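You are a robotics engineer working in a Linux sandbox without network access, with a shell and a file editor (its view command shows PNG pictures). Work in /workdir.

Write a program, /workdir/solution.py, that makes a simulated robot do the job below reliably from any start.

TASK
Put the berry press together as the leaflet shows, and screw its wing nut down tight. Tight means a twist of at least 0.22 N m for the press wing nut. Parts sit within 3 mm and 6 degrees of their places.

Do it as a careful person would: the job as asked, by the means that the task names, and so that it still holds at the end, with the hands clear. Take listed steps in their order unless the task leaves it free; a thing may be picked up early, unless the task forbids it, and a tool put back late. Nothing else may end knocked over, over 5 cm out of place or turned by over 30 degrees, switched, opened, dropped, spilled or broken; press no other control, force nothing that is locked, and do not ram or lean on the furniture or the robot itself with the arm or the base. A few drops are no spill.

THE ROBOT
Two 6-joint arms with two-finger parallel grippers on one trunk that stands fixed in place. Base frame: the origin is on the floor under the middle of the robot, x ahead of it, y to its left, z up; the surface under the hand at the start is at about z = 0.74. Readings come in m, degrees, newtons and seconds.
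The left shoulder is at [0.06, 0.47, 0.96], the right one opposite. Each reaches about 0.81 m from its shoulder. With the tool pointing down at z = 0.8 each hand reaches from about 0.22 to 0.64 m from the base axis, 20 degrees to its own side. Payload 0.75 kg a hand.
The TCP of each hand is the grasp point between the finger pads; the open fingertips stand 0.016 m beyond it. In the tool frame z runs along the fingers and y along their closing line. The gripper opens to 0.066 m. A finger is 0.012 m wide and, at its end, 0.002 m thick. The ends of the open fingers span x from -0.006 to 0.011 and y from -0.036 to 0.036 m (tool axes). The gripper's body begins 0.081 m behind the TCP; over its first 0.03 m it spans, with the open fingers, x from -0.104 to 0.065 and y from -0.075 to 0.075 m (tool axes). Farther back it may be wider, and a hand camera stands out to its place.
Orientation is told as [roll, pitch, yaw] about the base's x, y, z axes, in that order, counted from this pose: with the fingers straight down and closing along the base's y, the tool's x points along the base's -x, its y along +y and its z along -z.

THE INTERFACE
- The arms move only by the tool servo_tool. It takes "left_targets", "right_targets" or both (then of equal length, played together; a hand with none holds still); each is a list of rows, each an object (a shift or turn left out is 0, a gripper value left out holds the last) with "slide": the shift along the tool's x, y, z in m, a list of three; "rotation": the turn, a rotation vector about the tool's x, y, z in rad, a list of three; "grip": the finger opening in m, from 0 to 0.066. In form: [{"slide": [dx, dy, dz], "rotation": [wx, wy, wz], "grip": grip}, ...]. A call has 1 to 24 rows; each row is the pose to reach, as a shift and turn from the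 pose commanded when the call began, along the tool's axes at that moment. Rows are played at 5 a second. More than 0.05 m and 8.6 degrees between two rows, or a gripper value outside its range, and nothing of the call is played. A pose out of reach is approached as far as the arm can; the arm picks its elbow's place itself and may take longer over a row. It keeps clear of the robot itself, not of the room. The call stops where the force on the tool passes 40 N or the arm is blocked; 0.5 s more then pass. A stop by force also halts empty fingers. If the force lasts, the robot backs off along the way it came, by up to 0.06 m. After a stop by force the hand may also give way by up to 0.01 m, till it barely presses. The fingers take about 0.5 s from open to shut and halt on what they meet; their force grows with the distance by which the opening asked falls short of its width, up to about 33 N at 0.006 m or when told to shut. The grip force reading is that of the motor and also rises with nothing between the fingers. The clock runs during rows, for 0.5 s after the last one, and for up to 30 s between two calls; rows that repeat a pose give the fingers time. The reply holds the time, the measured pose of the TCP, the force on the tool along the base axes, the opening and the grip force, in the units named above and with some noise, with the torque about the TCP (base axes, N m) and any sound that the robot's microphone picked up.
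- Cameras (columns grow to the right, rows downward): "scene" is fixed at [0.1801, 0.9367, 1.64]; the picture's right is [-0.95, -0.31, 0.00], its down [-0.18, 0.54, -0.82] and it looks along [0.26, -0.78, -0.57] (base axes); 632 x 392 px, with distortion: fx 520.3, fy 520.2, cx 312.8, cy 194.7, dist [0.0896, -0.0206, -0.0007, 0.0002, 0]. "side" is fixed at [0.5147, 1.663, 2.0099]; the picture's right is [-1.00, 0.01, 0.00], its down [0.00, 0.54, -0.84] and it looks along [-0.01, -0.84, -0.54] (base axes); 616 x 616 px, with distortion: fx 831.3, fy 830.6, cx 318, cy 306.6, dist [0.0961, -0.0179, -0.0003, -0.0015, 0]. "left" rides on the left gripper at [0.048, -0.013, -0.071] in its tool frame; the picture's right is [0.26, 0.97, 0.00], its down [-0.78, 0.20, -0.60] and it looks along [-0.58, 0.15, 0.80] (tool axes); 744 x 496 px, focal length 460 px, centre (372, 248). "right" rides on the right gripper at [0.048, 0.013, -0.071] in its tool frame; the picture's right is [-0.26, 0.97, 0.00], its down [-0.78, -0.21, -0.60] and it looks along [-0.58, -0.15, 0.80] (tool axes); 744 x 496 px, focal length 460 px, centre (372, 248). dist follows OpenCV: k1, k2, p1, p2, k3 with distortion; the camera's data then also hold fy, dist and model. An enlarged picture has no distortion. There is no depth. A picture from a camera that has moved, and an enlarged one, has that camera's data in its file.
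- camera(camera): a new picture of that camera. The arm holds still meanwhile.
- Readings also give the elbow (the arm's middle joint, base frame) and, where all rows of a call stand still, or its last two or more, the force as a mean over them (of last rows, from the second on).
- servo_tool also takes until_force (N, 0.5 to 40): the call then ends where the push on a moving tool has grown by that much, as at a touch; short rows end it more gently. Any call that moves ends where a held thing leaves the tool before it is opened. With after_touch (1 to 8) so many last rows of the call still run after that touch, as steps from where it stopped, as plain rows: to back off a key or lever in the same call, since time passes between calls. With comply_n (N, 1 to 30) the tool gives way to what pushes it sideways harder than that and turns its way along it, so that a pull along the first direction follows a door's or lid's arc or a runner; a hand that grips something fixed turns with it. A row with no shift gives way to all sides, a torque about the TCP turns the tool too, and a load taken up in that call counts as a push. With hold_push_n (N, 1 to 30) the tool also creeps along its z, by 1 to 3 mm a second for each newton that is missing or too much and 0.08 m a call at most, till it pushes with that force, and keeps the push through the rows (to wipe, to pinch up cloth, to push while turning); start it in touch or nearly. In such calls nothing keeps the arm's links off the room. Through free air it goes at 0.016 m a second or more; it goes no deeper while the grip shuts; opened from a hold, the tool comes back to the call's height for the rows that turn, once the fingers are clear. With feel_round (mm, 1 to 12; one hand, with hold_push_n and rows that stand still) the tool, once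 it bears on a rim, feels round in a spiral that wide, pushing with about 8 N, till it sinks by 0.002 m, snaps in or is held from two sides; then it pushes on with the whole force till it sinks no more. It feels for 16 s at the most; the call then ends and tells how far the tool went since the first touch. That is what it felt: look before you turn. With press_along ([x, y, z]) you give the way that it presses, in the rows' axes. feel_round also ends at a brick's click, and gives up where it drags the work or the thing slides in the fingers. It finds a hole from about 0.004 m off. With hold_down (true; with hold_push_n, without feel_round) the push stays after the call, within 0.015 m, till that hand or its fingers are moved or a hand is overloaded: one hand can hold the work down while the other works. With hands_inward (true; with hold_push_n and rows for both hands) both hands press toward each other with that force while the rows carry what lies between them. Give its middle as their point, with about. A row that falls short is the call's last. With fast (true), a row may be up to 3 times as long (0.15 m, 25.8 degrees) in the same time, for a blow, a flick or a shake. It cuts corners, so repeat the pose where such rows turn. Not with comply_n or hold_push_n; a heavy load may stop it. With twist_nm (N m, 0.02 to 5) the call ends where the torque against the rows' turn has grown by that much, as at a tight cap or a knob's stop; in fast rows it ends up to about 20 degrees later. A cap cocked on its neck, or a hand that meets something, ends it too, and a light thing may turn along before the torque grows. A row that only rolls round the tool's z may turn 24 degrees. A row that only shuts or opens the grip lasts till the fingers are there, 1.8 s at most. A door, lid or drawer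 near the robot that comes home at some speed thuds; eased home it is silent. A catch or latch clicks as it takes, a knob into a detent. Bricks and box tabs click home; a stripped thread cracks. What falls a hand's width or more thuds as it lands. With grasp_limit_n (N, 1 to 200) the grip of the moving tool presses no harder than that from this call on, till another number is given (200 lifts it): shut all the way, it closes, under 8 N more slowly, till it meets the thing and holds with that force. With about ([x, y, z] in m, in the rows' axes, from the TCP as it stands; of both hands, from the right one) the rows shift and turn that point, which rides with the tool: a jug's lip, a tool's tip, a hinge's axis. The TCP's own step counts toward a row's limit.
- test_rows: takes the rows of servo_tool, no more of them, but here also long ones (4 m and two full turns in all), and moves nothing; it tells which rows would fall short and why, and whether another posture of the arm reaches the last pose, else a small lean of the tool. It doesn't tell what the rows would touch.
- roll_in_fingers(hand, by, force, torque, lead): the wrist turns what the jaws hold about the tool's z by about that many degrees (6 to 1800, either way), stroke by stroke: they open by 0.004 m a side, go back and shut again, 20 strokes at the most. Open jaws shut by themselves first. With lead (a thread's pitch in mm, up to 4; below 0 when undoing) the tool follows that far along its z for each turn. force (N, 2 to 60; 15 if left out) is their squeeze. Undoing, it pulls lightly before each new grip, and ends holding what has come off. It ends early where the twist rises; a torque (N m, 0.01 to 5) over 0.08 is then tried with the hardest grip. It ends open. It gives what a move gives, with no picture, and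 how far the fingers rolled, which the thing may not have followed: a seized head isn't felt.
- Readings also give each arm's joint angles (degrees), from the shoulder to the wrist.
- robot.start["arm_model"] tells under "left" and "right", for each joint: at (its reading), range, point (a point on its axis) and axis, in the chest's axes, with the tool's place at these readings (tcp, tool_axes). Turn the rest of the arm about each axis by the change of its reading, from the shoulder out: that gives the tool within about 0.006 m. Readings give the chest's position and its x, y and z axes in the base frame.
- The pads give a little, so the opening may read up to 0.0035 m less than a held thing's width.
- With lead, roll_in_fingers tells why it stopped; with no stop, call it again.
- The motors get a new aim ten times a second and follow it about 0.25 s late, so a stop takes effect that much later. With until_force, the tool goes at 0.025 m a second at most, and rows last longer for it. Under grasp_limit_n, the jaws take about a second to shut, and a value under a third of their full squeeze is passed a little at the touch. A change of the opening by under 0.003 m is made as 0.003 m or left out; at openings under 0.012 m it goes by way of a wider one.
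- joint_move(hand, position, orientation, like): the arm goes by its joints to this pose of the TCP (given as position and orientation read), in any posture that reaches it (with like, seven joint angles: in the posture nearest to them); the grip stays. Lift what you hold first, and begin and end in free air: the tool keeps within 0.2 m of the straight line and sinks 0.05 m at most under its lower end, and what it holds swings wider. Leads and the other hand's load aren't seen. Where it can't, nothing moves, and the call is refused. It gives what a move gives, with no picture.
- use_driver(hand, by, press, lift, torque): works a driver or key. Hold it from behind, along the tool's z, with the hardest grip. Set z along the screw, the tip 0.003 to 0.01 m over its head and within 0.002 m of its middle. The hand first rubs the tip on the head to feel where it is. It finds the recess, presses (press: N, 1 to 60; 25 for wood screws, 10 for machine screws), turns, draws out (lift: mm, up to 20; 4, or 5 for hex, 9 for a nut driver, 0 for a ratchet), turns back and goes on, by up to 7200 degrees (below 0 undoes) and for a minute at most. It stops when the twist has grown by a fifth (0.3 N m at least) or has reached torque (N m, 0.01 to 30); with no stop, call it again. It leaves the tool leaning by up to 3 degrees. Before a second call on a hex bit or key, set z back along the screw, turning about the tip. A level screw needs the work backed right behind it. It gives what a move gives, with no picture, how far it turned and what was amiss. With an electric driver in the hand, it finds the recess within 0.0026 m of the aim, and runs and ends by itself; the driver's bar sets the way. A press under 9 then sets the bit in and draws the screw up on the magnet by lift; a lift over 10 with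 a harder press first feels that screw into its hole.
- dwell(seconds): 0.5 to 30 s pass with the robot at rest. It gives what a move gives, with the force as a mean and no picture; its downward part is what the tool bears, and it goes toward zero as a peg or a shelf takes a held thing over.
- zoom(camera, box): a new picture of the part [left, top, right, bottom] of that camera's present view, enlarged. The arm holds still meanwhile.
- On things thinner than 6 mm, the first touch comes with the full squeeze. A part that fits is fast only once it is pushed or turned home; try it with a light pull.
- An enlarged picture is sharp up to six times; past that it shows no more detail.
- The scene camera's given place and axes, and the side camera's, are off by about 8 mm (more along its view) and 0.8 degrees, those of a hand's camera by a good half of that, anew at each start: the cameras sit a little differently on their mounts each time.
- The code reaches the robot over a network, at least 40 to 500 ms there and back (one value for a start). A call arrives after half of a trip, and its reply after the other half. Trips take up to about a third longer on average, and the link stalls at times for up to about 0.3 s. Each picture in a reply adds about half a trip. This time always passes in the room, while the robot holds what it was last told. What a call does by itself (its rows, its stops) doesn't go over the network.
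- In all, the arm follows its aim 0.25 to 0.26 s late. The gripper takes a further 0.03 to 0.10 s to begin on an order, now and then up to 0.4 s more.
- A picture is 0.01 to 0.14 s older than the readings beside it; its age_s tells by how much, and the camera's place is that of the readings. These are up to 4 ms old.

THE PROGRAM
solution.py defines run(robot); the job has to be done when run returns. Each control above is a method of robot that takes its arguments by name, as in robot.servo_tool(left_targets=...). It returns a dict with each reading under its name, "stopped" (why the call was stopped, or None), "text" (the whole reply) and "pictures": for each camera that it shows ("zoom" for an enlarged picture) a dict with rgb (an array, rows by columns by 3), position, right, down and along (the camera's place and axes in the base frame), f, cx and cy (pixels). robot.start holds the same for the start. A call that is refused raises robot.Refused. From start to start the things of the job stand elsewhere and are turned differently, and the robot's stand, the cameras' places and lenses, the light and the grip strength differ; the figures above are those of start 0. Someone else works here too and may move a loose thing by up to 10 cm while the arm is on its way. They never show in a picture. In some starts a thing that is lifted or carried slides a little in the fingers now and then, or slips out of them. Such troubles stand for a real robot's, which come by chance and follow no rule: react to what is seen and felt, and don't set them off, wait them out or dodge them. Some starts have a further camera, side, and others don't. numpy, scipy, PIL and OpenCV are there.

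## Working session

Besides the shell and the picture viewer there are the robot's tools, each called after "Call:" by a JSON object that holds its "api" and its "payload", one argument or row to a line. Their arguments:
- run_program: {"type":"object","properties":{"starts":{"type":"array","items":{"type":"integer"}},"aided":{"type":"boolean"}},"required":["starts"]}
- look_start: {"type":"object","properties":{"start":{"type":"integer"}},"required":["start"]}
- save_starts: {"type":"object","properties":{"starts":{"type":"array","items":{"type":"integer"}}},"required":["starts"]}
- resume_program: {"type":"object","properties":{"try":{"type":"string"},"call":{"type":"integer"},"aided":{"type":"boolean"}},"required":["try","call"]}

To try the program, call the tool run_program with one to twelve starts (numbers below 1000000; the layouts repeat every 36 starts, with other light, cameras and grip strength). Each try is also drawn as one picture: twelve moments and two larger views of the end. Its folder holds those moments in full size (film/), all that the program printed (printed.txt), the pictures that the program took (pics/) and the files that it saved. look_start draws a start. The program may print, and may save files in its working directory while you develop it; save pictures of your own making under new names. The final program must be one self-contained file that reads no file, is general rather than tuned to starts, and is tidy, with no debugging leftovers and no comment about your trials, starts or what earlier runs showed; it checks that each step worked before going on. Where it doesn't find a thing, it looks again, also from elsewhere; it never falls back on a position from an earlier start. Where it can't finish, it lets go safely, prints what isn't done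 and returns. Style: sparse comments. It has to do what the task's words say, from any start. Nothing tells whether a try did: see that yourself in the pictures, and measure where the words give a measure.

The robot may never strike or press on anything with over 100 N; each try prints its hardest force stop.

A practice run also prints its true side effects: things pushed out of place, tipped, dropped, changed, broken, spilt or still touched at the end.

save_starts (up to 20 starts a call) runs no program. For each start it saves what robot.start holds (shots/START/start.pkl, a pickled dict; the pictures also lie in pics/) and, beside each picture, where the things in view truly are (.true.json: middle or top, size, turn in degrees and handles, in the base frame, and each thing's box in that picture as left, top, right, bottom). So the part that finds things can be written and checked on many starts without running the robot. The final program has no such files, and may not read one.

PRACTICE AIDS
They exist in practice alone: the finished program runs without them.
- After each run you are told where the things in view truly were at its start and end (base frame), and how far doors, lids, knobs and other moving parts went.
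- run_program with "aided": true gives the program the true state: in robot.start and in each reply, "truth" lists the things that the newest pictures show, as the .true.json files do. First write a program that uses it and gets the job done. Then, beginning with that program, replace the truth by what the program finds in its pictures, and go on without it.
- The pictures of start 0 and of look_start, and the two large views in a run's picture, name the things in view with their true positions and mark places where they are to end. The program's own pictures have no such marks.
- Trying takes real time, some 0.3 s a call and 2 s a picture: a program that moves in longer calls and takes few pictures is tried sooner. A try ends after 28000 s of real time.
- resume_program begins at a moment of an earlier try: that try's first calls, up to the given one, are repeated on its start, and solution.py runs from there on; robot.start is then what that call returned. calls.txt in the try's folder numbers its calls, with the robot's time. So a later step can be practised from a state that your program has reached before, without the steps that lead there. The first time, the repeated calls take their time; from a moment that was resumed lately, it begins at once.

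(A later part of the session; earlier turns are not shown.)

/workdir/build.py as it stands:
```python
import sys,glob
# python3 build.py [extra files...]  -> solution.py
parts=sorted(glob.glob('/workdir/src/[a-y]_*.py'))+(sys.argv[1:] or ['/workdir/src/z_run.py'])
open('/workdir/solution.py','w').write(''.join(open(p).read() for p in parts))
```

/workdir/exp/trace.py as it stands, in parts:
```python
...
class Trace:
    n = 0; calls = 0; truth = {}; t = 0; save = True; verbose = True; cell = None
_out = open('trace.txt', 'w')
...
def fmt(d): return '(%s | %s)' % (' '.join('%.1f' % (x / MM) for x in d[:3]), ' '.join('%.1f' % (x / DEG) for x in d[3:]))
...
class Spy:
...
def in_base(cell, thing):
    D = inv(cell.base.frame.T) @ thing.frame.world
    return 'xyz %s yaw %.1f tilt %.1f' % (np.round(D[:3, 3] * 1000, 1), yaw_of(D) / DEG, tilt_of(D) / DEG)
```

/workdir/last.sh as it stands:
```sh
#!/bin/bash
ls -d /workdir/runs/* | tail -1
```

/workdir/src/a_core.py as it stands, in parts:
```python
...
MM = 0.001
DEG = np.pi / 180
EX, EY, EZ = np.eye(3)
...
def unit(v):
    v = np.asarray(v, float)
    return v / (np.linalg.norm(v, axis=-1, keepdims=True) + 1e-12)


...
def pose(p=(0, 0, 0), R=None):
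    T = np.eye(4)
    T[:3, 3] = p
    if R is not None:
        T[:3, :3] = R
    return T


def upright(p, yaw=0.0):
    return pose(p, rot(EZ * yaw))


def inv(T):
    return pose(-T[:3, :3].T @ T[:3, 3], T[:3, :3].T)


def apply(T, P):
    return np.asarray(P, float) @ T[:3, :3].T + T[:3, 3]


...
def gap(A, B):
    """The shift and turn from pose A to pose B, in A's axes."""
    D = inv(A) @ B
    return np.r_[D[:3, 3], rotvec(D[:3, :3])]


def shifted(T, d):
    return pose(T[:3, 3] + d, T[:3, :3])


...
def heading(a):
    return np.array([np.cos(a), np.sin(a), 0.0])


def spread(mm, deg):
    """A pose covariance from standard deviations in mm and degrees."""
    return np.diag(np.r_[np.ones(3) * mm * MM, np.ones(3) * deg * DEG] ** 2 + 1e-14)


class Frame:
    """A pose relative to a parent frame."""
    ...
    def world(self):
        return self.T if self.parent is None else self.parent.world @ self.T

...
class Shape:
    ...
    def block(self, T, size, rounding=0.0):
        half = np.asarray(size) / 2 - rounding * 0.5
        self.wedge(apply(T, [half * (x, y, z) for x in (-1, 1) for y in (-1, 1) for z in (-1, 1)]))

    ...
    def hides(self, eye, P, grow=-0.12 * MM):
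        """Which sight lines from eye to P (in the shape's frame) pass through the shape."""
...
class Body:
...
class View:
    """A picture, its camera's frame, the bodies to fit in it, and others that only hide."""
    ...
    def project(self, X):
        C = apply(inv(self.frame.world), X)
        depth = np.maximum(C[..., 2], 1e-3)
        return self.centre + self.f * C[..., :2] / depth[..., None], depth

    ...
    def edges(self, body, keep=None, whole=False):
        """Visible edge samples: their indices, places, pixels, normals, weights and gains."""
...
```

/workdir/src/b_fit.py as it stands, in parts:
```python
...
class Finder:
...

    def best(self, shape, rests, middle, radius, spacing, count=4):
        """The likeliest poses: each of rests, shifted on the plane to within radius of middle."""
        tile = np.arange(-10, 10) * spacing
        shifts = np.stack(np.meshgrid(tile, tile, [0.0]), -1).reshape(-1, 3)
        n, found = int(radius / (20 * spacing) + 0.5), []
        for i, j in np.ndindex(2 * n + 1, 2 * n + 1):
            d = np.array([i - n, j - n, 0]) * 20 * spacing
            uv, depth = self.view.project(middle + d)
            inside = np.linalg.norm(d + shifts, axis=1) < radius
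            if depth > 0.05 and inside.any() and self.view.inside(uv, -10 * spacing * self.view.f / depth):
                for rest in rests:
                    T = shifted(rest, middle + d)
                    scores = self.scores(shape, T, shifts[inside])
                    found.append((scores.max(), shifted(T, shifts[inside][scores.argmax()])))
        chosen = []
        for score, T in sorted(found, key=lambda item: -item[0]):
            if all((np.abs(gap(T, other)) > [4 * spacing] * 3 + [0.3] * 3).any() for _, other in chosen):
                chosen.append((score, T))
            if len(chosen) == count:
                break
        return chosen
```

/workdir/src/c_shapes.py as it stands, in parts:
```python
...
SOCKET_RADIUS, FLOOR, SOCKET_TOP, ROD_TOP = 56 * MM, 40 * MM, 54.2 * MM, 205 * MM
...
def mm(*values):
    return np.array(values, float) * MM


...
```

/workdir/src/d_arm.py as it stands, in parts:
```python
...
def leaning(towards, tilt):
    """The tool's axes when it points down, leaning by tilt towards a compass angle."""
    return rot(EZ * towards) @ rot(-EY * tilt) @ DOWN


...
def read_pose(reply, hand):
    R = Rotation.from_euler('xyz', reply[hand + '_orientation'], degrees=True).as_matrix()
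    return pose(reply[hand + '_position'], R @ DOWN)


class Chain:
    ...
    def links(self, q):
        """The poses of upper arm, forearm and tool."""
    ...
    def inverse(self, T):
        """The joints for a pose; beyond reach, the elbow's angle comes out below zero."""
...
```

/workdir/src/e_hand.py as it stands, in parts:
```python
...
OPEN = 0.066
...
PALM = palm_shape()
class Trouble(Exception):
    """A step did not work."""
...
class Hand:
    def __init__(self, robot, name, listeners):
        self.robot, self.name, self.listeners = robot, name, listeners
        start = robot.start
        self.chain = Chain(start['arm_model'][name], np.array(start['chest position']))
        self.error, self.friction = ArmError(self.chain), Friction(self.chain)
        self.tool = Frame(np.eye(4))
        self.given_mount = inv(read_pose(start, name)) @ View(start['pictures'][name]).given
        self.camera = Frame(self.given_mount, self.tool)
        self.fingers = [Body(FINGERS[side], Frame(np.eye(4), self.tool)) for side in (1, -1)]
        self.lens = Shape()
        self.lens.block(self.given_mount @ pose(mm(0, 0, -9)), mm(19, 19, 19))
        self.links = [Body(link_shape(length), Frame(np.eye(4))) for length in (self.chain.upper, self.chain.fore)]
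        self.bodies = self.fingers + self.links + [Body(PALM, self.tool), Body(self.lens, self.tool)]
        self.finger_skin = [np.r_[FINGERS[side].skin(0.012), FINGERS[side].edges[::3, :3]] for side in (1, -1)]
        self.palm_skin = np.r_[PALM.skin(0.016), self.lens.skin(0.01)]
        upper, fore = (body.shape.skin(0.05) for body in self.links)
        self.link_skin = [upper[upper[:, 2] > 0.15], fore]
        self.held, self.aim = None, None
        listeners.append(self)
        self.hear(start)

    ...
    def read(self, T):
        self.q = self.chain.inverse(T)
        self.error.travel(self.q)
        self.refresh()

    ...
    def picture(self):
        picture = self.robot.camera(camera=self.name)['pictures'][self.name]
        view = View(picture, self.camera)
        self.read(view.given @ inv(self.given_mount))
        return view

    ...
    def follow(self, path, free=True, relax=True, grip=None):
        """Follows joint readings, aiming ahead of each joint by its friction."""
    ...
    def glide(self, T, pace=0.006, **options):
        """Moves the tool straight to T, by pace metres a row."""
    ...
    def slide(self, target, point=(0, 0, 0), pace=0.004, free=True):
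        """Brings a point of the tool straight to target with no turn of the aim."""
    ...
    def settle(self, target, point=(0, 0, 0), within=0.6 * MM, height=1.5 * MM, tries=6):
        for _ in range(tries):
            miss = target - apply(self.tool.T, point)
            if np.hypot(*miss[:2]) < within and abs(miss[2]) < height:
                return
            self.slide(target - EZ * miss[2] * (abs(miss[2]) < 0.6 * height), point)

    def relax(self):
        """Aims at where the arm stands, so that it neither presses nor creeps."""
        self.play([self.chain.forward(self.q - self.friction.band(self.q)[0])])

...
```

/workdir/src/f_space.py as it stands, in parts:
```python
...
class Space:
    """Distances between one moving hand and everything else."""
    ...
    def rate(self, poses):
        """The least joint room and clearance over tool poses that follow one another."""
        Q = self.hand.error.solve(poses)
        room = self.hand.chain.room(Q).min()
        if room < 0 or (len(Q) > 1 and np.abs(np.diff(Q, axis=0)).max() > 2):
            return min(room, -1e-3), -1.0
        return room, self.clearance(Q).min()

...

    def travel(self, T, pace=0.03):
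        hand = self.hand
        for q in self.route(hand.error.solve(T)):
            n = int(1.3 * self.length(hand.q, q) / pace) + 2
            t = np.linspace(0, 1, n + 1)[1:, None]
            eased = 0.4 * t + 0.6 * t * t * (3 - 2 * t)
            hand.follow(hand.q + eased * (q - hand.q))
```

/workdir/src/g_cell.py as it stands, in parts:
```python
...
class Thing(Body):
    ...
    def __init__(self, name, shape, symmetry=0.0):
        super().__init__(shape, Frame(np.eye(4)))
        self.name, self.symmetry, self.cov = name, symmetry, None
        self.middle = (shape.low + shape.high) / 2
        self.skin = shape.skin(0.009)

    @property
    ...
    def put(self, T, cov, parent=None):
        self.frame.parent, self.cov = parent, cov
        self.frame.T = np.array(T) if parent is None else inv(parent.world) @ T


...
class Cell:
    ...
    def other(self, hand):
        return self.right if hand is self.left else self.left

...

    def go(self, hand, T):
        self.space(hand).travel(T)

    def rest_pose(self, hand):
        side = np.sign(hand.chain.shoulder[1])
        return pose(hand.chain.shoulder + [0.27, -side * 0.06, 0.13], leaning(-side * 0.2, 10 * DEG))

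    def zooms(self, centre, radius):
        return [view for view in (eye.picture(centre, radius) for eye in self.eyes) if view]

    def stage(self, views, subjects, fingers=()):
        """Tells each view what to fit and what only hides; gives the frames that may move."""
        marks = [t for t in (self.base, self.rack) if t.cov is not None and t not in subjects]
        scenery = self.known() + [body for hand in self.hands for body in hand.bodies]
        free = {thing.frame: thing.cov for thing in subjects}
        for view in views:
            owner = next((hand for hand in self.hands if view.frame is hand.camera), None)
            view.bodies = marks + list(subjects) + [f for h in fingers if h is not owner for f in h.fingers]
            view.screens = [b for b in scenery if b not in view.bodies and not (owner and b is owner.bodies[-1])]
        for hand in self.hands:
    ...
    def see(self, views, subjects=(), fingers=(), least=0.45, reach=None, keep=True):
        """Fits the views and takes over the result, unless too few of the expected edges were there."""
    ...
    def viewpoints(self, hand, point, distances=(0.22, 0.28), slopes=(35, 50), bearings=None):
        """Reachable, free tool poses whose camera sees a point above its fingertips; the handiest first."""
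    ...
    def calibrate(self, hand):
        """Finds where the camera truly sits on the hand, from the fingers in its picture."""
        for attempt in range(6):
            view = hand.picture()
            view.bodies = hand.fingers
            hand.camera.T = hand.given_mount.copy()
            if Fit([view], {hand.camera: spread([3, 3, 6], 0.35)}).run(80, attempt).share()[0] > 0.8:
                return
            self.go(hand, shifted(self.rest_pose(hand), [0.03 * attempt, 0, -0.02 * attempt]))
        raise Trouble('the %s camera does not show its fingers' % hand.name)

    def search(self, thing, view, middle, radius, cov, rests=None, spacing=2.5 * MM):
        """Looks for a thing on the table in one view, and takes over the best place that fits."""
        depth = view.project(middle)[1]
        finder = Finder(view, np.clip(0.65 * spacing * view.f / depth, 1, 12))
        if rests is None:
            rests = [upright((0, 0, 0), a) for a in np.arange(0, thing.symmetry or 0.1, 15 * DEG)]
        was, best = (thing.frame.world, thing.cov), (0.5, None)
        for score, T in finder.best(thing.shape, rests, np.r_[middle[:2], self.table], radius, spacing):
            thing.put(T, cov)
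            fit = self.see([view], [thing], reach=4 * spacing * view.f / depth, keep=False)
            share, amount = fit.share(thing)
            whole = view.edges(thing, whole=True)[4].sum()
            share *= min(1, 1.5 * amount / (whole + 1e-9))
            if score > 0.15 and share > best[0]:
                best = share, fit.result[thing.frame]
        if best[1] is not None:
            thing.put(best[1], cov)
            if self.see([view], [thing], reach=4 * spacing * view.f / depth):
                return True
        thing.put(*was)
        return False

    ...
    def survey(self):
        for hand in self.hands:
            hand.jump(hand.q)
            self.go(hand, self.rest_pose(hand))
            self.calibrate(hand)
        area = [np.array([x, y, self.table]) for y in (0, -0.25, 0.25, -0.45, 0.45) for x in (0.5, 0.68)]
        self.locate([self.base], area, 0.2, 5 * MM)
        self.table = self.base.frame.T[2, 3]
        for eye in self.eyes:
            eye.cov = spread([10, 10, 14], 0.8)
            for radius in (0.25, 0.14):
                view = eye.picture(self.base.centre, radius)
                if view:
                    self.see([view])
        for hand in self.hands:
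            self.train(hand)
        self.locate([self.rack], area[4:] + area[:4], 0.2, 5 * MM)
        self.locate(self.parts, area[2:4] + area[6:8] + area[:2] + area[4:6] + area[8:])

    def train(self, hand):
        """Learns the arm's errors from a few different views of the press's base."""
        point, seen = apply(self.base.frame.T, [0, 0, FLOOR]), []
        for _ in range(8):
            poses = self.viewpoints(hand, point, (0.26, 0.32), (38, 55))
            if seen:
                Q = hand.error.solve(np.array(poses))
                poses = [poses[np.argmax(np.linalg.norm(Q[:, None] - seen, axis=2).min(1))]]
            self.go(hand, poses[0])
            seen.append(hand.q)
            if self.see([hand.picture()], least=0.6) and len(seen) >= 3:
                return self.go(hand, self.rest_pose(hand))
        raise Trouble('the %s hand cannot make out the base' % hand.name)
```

```bash
cd /workdir
python3 - <<'E'
s=open('/workdir/src/b_fit.py').read()
s=s.replace('''    def best(self, shape, rests, middle, radius, spacing, count=4):
        """The likeliest poses: each of rests, shifted on the plane to within radius of middle."""''','''    def best(self, shape, rests, middle, radius, spacing, count=4):
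        """The likeliest poses in sight: each of rests, shifted on the plane to within radius of middle."""''')
s=s.replace('''            uv, depth = self.view.project(middle + d)
            inside = np.linalg.norm(d + shifts, axis=1) < radius
            if depth > 0.05 and inside.any() and self.view.inside(uv, -10 * spacing * self.view.f / depth):
''','''            centres = middle + d + shifts + apply(rests[0], (shape.low + shape.high) / 2)
            uv, depth = self.view.project(centres)
            inside = (np.linalg.norm(d + shifts, axis=1) < radius) & (depth > 0.05) & self.view.inside(uv)
            inside[inside] = ~self.view.hidden(centres[inside])
            if inside.any():
''')
open('/workdir/src/b_fit.py','w').write(s)
s=open('/workdir/src/g_cell.py').read()
i=s.index("        was, best = (thing.frame.world, thing.cov)"); j=s.index("        if best[1] is not None:")
s=s[:i]+'''        was, best, thing.cov = (thing.frame.world, thing.cov), (0.66, None), None
        self.stage([view], [])
        for score, T in finder.best(thing.shape, rests, np.r_[middle[:2], self.table], radius, spacing):
            if score < 0.24:
                break
            thing.put(T, cov)
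            fit = self.see([view], [thing], reach=4 * spacing * view.f / depth, keep=False)
            share, amount = fit.share(thing)
            view.bodies, view.screens = [thing], []
            share *= min(1, 1.4 * amount / view.edges(thing, whole=True)[4].sum())
            if share > best[0]:
                best = share, fit.result[thing.frame]
'''+s[j:]
i=s.index("    def rest_pose"); j=s.index("    def zooms")
s=s[:i]+'''    def rest_pose(self, hand):
        """A drawn-in pose that hides the least of the table from the room's cameras."""
        area = np.array([[x, y, self.table + 0.05] for x in np.linspace(0.4, 0.75, 8) for y in np.linspace(-0.5, 0.3, 17)])
        side, options = np.sign(hand.chain.shoulder[1]), []
        for swing in side * np.radians([-15, 0, 15, 35] if side > 0 else [-15, 0, 12]):
            T = pose(hand.chain.shoulder + 0.2 * heading(swing) + 0.09 * EZ, leaning(swing, 5 * DEG))
            parts = zip([link.shape for link in hand.links] + [PALM], hand.chain.links(hand.chain.inverse(T)))
            hidden = sum(shape.hides(apply(inv(F), eye.frame.T[:3, 3]), apply(inv(F), area), 0.01).sum()
                         for shape, F in parts for eye in self.eyes)
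            options.append((hidden + side * swing, T))
        return min(options, key=lambda option: option[0])[1]

    def rest(self, hand):
        self.go(hand, self.rest_pose(hand))

'''+s[j:]
s=s.replace("self.go(hand, self.rest_pose(hand))\n            self.calibrate","self.rest(hand)\n            self.calibrate").replace("return self.go(hand, self.rest_pose(hand))","return self.rest(hand)")
s=s.replace("shifted(self.rest_pose(hand), [0.03 * attempt, 0, -0.02 * attempt])","shifted(self.rest_pose(hand), [0.05 + 0.03 * attempt, 0, -0.015 * attempt])")
s=s.replace('''    def go(self, hand, T):
        self.space(hand).travel(T)
''','''    def go(self, hand, T, opening=None):
        self.space(hand, width=opening and max(opening, hand.width)).travel(T, opening)
''')
s=s.replace("        self.middle = (shape.low + shape.high) / 2\n","        self.middle = (shape.low + shape.high) / 2\n        self.placed = False\n")
open('/workdir/src/g_cell.py','w').write(s)
s=open('/workdir/src/f_space.py').read()
s=s.replace("def travel(self, T, pace=0.03):","def travel(self, T, opening=None, pace=0.03):").replace("hand.follow(hand.q + eased * (q - hand.q))","hand.follow(hand.q + eased * (q - hand.q), grip=opening)")
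open('/workdir/src/f_space.py','w').write(s)
E
cat > src/h_handling.py <<'E'


# ---------------------------------------------------------------- picking up and setting down

PAD = mm(3.3, 0, 9)


class Grasp:
    """The tool's pose in a thing's frame, with the fingers' pads at a point of it."""

    def __init__(self, at, towards, tilt, width, spare):
        R = leaning(towards, tilt)
        self.T, self.tilt = pose(at - R @ PAD, R), tilt
        self.width, self.opening = width, min(width + 2 * spare, OPEN)
        self.release = min(width + 12 * MM, OPEN)


class Seat:
    """Where a thing is to stand, and how far above that its foot meets the opening that guides it."""

    def __init__(self, T, entry=0.0, aside=(0, 0, 0), drop=0.0):
        self.T, self.entry, self.aside, self.drop = T, entry, np.array(aside, float), drop

    def raised(self, height, turn=0.0):
        return shifted(self.T, EZ * height) @ upright((0, 0, 0), turn)


def backed(T, distance):
    return T @ pose(-EZ * distance)


def merit(room, clear):
    if room < 0 or clear < 1.5 * MM:
        return -np.inf
    return -np.exp(-room / (7 * DEG)) - np.exp(-clear / (5 * MM))


class Handling(Cell):
    def turns(self, thing):
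        return np.arange(0, 2 * np.pi - 0.01, thing.symmetry or 10 * DEG)

    def best_pick(self, hand, thing, grasp, T=None):
        """The merit and the tool's pose of the best way to take a thing that stands at T."""
        T = thing.frame.world if T is None else T
        others = self.space(hand, [thing], grasp.opening)
        others.table -= 5 * MM
        own = Space(hand, [Body(thing.shape, Frame(T))], -np.inf, grasp.opening)
        best = -np.inf, None
        for turn in self.turns(thing):
            at = T @ upright((0, 0, 0), turn) @ grasp.T
            way = np.array([backed(at, 0.045), backed(at, 0.022), at, shifted(at, EZ * 0.035)])
            score = merit(*others.rate(way))
            if score > best[0] and own.rate(way[:3])[1] > 0:
                best = score, at
        return best

    def best_turn(self, hand, thing, grip, opening, seat):
        """The merit, the turn and the height of release of the best way to set a thing on its seat."""
        space = self.space(hand, [thing], opening, load=np.zeros((0, 3)))
        best = -np.inf, None, None
        for turn in self.turns(thing):
            for drop in np.arange(0, seat.drop + MM, 4 * MM):
                way = [seat.raised(z, turn) @ grip for z in np.linspace(seat.entry + 8 * MM, drop, 2 + int(seat.entry / 0.03))]
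                way = [shifted(way[0], seat.aside)] + way + [self.way_out(way[-1])]
                room, clear = space.rate(np.array(way))
                score = merit(room, clear) - drop / 0.03
                if score > best[0]:
                    best = score, turn, drop
                if room < 0 or clear > 8 * MM:
                    break
        return best

    def way_out(self, T):
        return shifted(backed(T, 0.03), EZ * 0.008)

    def choose(self, hand, thing, grasps, seat, T=None):
        """The merit and the grasp that suit both taking a thing and setting it down."""
        best = -np.inf, None
        for grasp in grasps:
            score = self.best_pick(hand, thing, grasp, T)[0]
            if score > best[0]:
                score += self.best_turn(hand, thing, grasp.T, grasp.release, seat)[0]
                if score > best[0]:
                    best = score, grasp
        return best

    def take(self, hand, thing, grasp):
        """Takes a standing thing and lifts it a little."""
        at = self.best_pick(hand, thing, grasp)[1]
        if at is None:
            raise Trouble('no way to take the ' + thing.name)
        grip = inv(thing.frame.world) @ at
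        for distance in (0.045, 0.02):
            T = backed(thing.frame.world @ grip, distance)
            self.go(hand, T, grasp.opening) if distance > 0.03 else hand.glide(T)
            thing.cov = spread([2, 2, 0.3], [0.2, 0.2, 2])
            if not self.see([hand.picture()], [thing]):
                raise Trouble('the %s is not where it was' % thing.name)
        at = thing.frame.world @ grip
        hand.glide(at, relax=False)
        hand.settle(apply(at, PAD), PAD, 1.0 * MM, 1.2 * MM, 3)
        hand.relax()
        hand.grip(0, 5)
        if not -4.5 * MM < hand.width - grasp.width < 2.5 * MM:
            raise Trouble('the fingers missed the ' + thing.name)
        T = thing.frame.world
        across = hand.tool.T[:3, 1]
        T = shifted(T, across * (across @ (apply(hand.tool.T, PAD) - apply(at, PAD))))
        thing.put(T, spread(1, 1.5), hand.tool)
        hand.held, hand.hold = thing, grasp
        hand.glide(shifted(hand.tool.T, EZ * 0.035), 0.005, free=False)
        self.check_hold(hand)

    def loosened(self, hand, mm, deg):
        """The covariance of a held thing that may have slid along the pads or swung between them."""
        back = inv(hand.held.frame.T)
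        R, o = back[:3, :3], apply(back, PAD)
        A = np.block([[R, np.cross(o, R.T).T], [np.zeros((3, 3)), R]])
        return A @ spread([mm, 0.3 * mm, mm], [0.4 * deg, deg, 0.4 * deg]) @ A.T

    def check_hold(self, hand):
        thing = hand.held
        if hand.width < hand.hold.width - 5 * MM:
            raise Trouble('the %s slipped out of the fingers' % thing.name)
        thing.cov = self.loosened(hand, 1.5, 3)
        self.see([hand.picture()], [thing])

    def post(self, watcher, thing, point, away_from=None):
        """Brings a hand to where its camera has a good view of a thing near a point."""
        probe = copy.copy(self.eyes[0].whole)
        probe.f, probe.size, probe.centre = watcher.lens_data
        options, was = [], watcher.tool.T
        for T in [was] + self.viewpoints(watcher, point, (0.21, 0.27), (22, 38, 52)):
            watcher.tool.T, probe.frame = T, watcher.camera
            self.stage([probe], [thing])
            probe.screens = [body for body in probe.screens if body not in watcher.links]
            seen = [probe.edges(body)[4].sum() for body in (thing, self.base)]
            sight = unit((point - watcher.camera.world[:3, 3]) * [1, 1, 0])
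            across = 1.0 if away_from is None else np.linalg.norm(np.cross(sight, unit(away_from * [1, 1, 0])))
            score = np.sqrt(seen[0] * min(seen[1], 500)) * (0.4 + across)
            options.append((score * (1.25 if T is was else 1), T))
        watcher.tool.T = was
        best = max(options, key=lambda option: option[0])[1]
        if best is not was:
            self.go(watcher, best, OPEN)

    def watch(self, hand, mm, deg):
        """Measures where the held thing is, with all cameras."""
        thing = hand.held
        thing.cov = thing.cov + self.loosened(hand, mm, deg)
        views = [self.other(hand).picture()] + self.zooms(thing.centre - EZ * 0.05, 0.13) + [hand.picture()]
        if not self.see(views, [thing]):
            raise Trouble('cannot make out the %s in the hand' % thing.name)

    def set_down(self, hand, seat):
        thing, grasp = hand.held, hand.hold
        _, turn, drop = self.best_turn(hand, thing, inv(thing.frame.T), grasp.release, seat)
        if turn is None:
            raise Trouble('no way to set the %s down' % thing.name)

        def tool(height):
            return seat.raised(height, turn) @ inv(thing.frame.T)

        hover = seat.entry + 7 * MM
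        self.go(hand, shifted(tool(hover + 8 * MM), seat.aside))
        self.post(self.other(hand), thing, apply(seat.raised(hover), thing.middle * 0.5) - EZ * 0.03, hand.tool.T[:3, 2])
        self.watch(hand, 1.5, 3)
        hand.glide(tool(hover + 4 * MM))
        self.watch(hand, 0.3, 0.5)
        foot = thing.frame.T[:3, 3]
        hand.glide(tool(hover - 3 * MM), relax=False)
        hand.settle(seat.raised(hover - 3 * MM)[:3, 3], foot)
        heights = np.r_[seat.entry - 6 * MM:drop:-0.025, drop - 3 * MM * (drop == 0)]
        for height in heights:
            hand.slide(seat.raised(height)[:3, 3], foot, free=False)
            above = (thing.frame.world - seat.T)[2, 3]
            self.note(hand, height, seat)
            if above > max(height, drop) + 5 * MM:
                raise Trouble('the %s does not go down' % thing.name)
        self.let_go(hand, seat.raised(0, turn))

    def let_go(self, hand, T):
        thing = hand.held
        hand.relax()
        hand.grip(hand.hold.release)
        hand.held = None
        thing.put(T, spread(1, 1))
        hand.glide(self.way_out(hand.tool.T), 0.005)

    def note(self, *args):
        pass
E
python3 - <<'E'
s=open('/workdir/src/e_hand.py').read()
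s=s.replace("        self.given_mount = inv(read_pose(start, name)) @ View(start['pictures'][name]).given\n","        first = View(start['pictures'][name])\n        self.given_mount, self.lens_data = inv(read_pose(start, name)) @ first.given, (first.f, first.size, first.centre)\n")
s=s.replace("self.held, self.aim = None, None","self.held, self.hold, self.aim = None, None, None")
open('/workdir/src/e_hand.py','w').write(s)
s=open('/workdir/exp/trace.py').read()
s=s.replace("save = True; verbose = True","save = True; verbose = False")
s+='''
def _note(self, hand, height, seat):
    note('   lower to %.0f:' % (height / MM), fmt(gap(seat.T, hand.held.frame.world)), 'F', hand.force, 'w %.1f' % (hand.width / MM))
Handling.note = _note
def wrap_method(cls, name, after=None):
    f = getattr(cls, name)
    def g(self, *a, **k):
        t0 = _time.time()
        r = f(self, *a, **k)
        if after: after(self, r, _time.time() - t0, *a, **k)
        return r
    setattr(cls, name, g)
wrap_method(Hand, 'grip', lambda h, r, t, w, *a: note('grip', h.name, '%.0f -> %.1f' % (w / MM, r / MM), h.squeeze, 'q', np.round(h.q / DEG)))
wrap_method(Handling, 'choose', lambda c, r, t, h, th, *a, **k: note('choose', h.name, th.name, '%.2f' % r[0], r[1] and 'tilt %.0f' % (r[1].tilt / DEG), '%.1fs' % t))
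def truth_of(cell, thing):
    c = thing.centre - cell.base.frame.T[:3, 3]
    c = cell.base.frame.T[:3, :3].T @ c
    cands = [t for t in getattr(Trace, 'last', []) if thing.name in t['name']]
    if not cands: return 'no truth'
    t = min(cands, key=lambda t: np.linalg.norm(np.array(t['centre']) - [.53, -.05, .74] - c))
    return 'TRUE %s yaw %s tilt %s; believed %s' % (np.round((np.array(t['centre']) - [.53, -.05, .74]) * 1000), t['yaw'], t['tilt'], np.round(c * 1000, 1))
'''
open('/workdir/exp/trace.py','w').write(s)
E
cat > exp/e4.py <<'E'

def run(robot):
    robot = Spy(robot)
    cell = Handling(robot)
    t0 = _time.time()
    cell.survey()
    note('survey real', _time.time() - t0)
    h, z = cell.right, FLOOR
    for thing, height, width, spare, drop in ((cell.grid, 16, 28, 10, 24), (cell.plate, 75, 29.6, 10, 0), (cell.block, 21, 50, 8, 0), (cell.collar, 11.5, 38, 10, 0)):
        grasps = [Grasp(mm(0, 0, height), 0, t * DEG, width * MM, spare * MM) for t in np.arange(20, 60, 2.5)]
        seat = Seat(cell.base.frame.T @ pose(EZ * z), ROD_TOP - z, drop=drop * MM)
        grasp = cell.choose(h, thing, grasps, seat)[1]
        cell.take(h, thing, grasp)
        cell.set_down(h, seat)
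        cell.see([cell.left.picture()], [thing])
        note(thing.name, in_base(cell, thing), truth_of(cell, thing))
        z += thing.shape.high[2]
    note('real', _time.time() - t0)
E
python3 build.py exp/trace.py exp/e4.py
```

```text
(no output)
```

Call:
{"api": "run_program", "payload": {
  "starts": [0],
  "aided": true
}}

```text
start 0: the program crashed; ended at 196 s after 72 calls; force stops 0; side effects: lt grid is still touched; picture: runs/017_start0/film.png
truly, at the start (base frame, m): press stave middle [0.502, 0.284, 0.803], turned -90.0 degrees; press stave middle [0.502, 0.22, 0.803], turned -90.0 degrees; press stave middle [0.502, 0.156, 0.803], turned -90.0 degrees; press stave middle [0.55, 0.284, 0.803], turned -90.0 degrees; press stave middle [0.55, 0.22, 0.803], turned -90.0 degrees; press stave middle [0.55, 0.156, 0.803], turned -90.0 degrees; press stave middle [0.598, 0.284, 0.803], turned -90.0 degrees; press stave middle [0.598, 0.22, 0.803], turned -90.0 degrees; press stave middle [0.598, 0.156, 0.803], turned -90.0 degrees; drain grid middle [0.641, -0.251, 0.75], turned -78.0 degrees; basket hoop middle [0.449, -0.254, 0.758], turned -88.0 degrees; pressing plate middle [0.497, -0.409, 0.783], turned -74.0 degrees; pressing block middle [0.632, -0.366, 0.756], turned -81.0 degrees; thrust collar middle [0.597, -0.468, 0.745], turned -83.0 degrees; press wing nut middle [0.724, -0.395, 0.758], turned -124.0 degrees
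truly, at the end (base frame, m): press stave middle [0.502, 0.284, 0.803], turned -90.0 degrees; press stave middle [0.502, 0.22, 0.803], turned -90.0 degrees; press stave middle [0.502, 0.156, 0.803], turned -90.0 degrees; press stave middle [0.55, 0.284, 0.803], turned -90.0 degrees; press stave middle [0.55, 0.22, 0.803], turned -90.0 degrees; press stave middle [0.55, 0.156, 0.803], turned -90.0 degrees; press stave middle [0.598, 0.284, 0.803], turned -90.0 degrees; press stave middle [0.598, 0.22, 0.803], turned -90.0 degrees; press stave middle [0.598, 0.156, 0.803], turned -90.0 degrees; drain grid middle [0.53, -0.05, 0.938], turned -2.0 degrees; basket hoop middle [0.449, -0.254, 0.758], turned -88.0 degrees; pressing plate middle [0.497, -0.409, 0.783], turned -74.0 degrees; pressing block middle [0.632, -0.366, 0.756], turned -81.0 degrees; thrust collar middle [0.597, -0.468, 0.745], turned -83.0 degrees; press wing nut middle [0.724, -0.395, 0.758], turned -124.0 degrees; leaflet middle [0.899, -0.227, 0.873], turned -91.0 degrees
Traceback (most recent call last):
  File "solution.py", line 1666, in run
    cell.set_down(h, seat)
    ~~~~~~~~~~~~~^^^^^^^^^
  File "solution.py", line 1557, in set_down
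    raise Trouble('the %s does not go down' % thing.name)
<run_path>.Trouble: the drain grid does not go down
```

```bash
cd /workdir; grep -v 'search\|train\|survey s' $(./last.sh)/trace.txt | cut -c1-260
```

```text
[41 112s] survey real 111.51175570487976
[41 112s] choose right drain grid -0.62 tilt 58 4.7s
[44 147s] see#19 take ri/ grid:0.87(202) > right(-1.4 0.5 0.7 | 0.0 -0.2 0.1) drain grid(-0.7 0.5 -0.0 | -0.0 0.0 0.0) 0.1s
[46 150s] see#20 take ri/ grid:0.85(232) > right(-0.2 0.0 0.2 | 0.0 -0.0 0.0) drain grid(-0.4 0.2 -0.0 | -0.0 0.0 0.0) 0.1s
[49 155s] grip right 0 -> 27.2 32.7 q [ 33.  67.  68. -86.  41. 124.]
[51 158s] see#21 check_hold ri/ grid:0.66(229) > drain grid(0.3 -0.0 0.6 | 0.0 0.1 0.0) 0.1s
[61 183s] see#22 watch le/base:0.95(434) le/rack:0.96(52) le/ grid:0.81(144) sc/base:0.93(650) sc/ grid:0.86(138) si/base:0.89(896) si/ grid:0.94(227) ri/ grid:0.64(230) > left(0.4 0.7 0.3 | 0.0 -0.0 0.1) right(0.7 -0.5 -0.5 | -0.0 -0.3 0.2) scene(0.1 -0.1 -0.
[66 186s] see#23 watch le/base:0.95(436) le/rack:0.96(52) le/ grid:0.80(144) sc/base:0.92(671) sc/ grid:0.86(138) si/base:0.88(923) si/ grid:0.95(227) ri/ grid:0.61(230) > left(-0.0 0.1 0.0 | 0.0 0.0 0.0) right(0.2 -0.1 0.0 | 0.0 -0.0 0.0) scene(0.0 -0.0 -0.0 
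[71 194s]    lower to 159: (1.3 1.6 163.6 | 0.1 0.5 90.6) F [-4.1 -1.9  1.7] w 27.2
[72 196s]    lower to 134: (0.8 2.5 147.3 | 0.5 -1.3 90.8) F [-1.9 -2.4  9.1] w 26.1
```

```bash
cd /workdir; ls; ls src exp runs; wc -l src/*.py exp/*.py
```

```text
build.py
dev.py
exp
last.sh
mont.py
pics
runs
shots
solution.py
src
start0
tab.py
tmp
exp:
e1.py
e2.py
e3.py
e4.py
trace.py

runs:
003_start1
004_start0
005_start0
006_start0
006_start17
006_start25
007_start0
007_start17
008_start17
008_start5
009_start0
010_start0
011_start0
012_start0
013_start0
014_start0
015_start0
016_start17
017_start0

src:
a_core.py
b_fit.py
c_shapes.py
d_arm.py
e_hand.py
f_space.py
g_cell.py
h_handling.py
  319 src/a_core.py
  200 src/b_fit.py
  137 src/c_shapes.py
  204 src/d_arm.py
  157 src/e_hand.py
  104 src/f_space.py
  257 src/g_cell.py
  191 src/h_handling.py
   24 exp/e1.py
   17 exp/e2.py
   24 exp/e3.py
   18 exp/e4.py
   83 exp/trace.py
 1735 total
```

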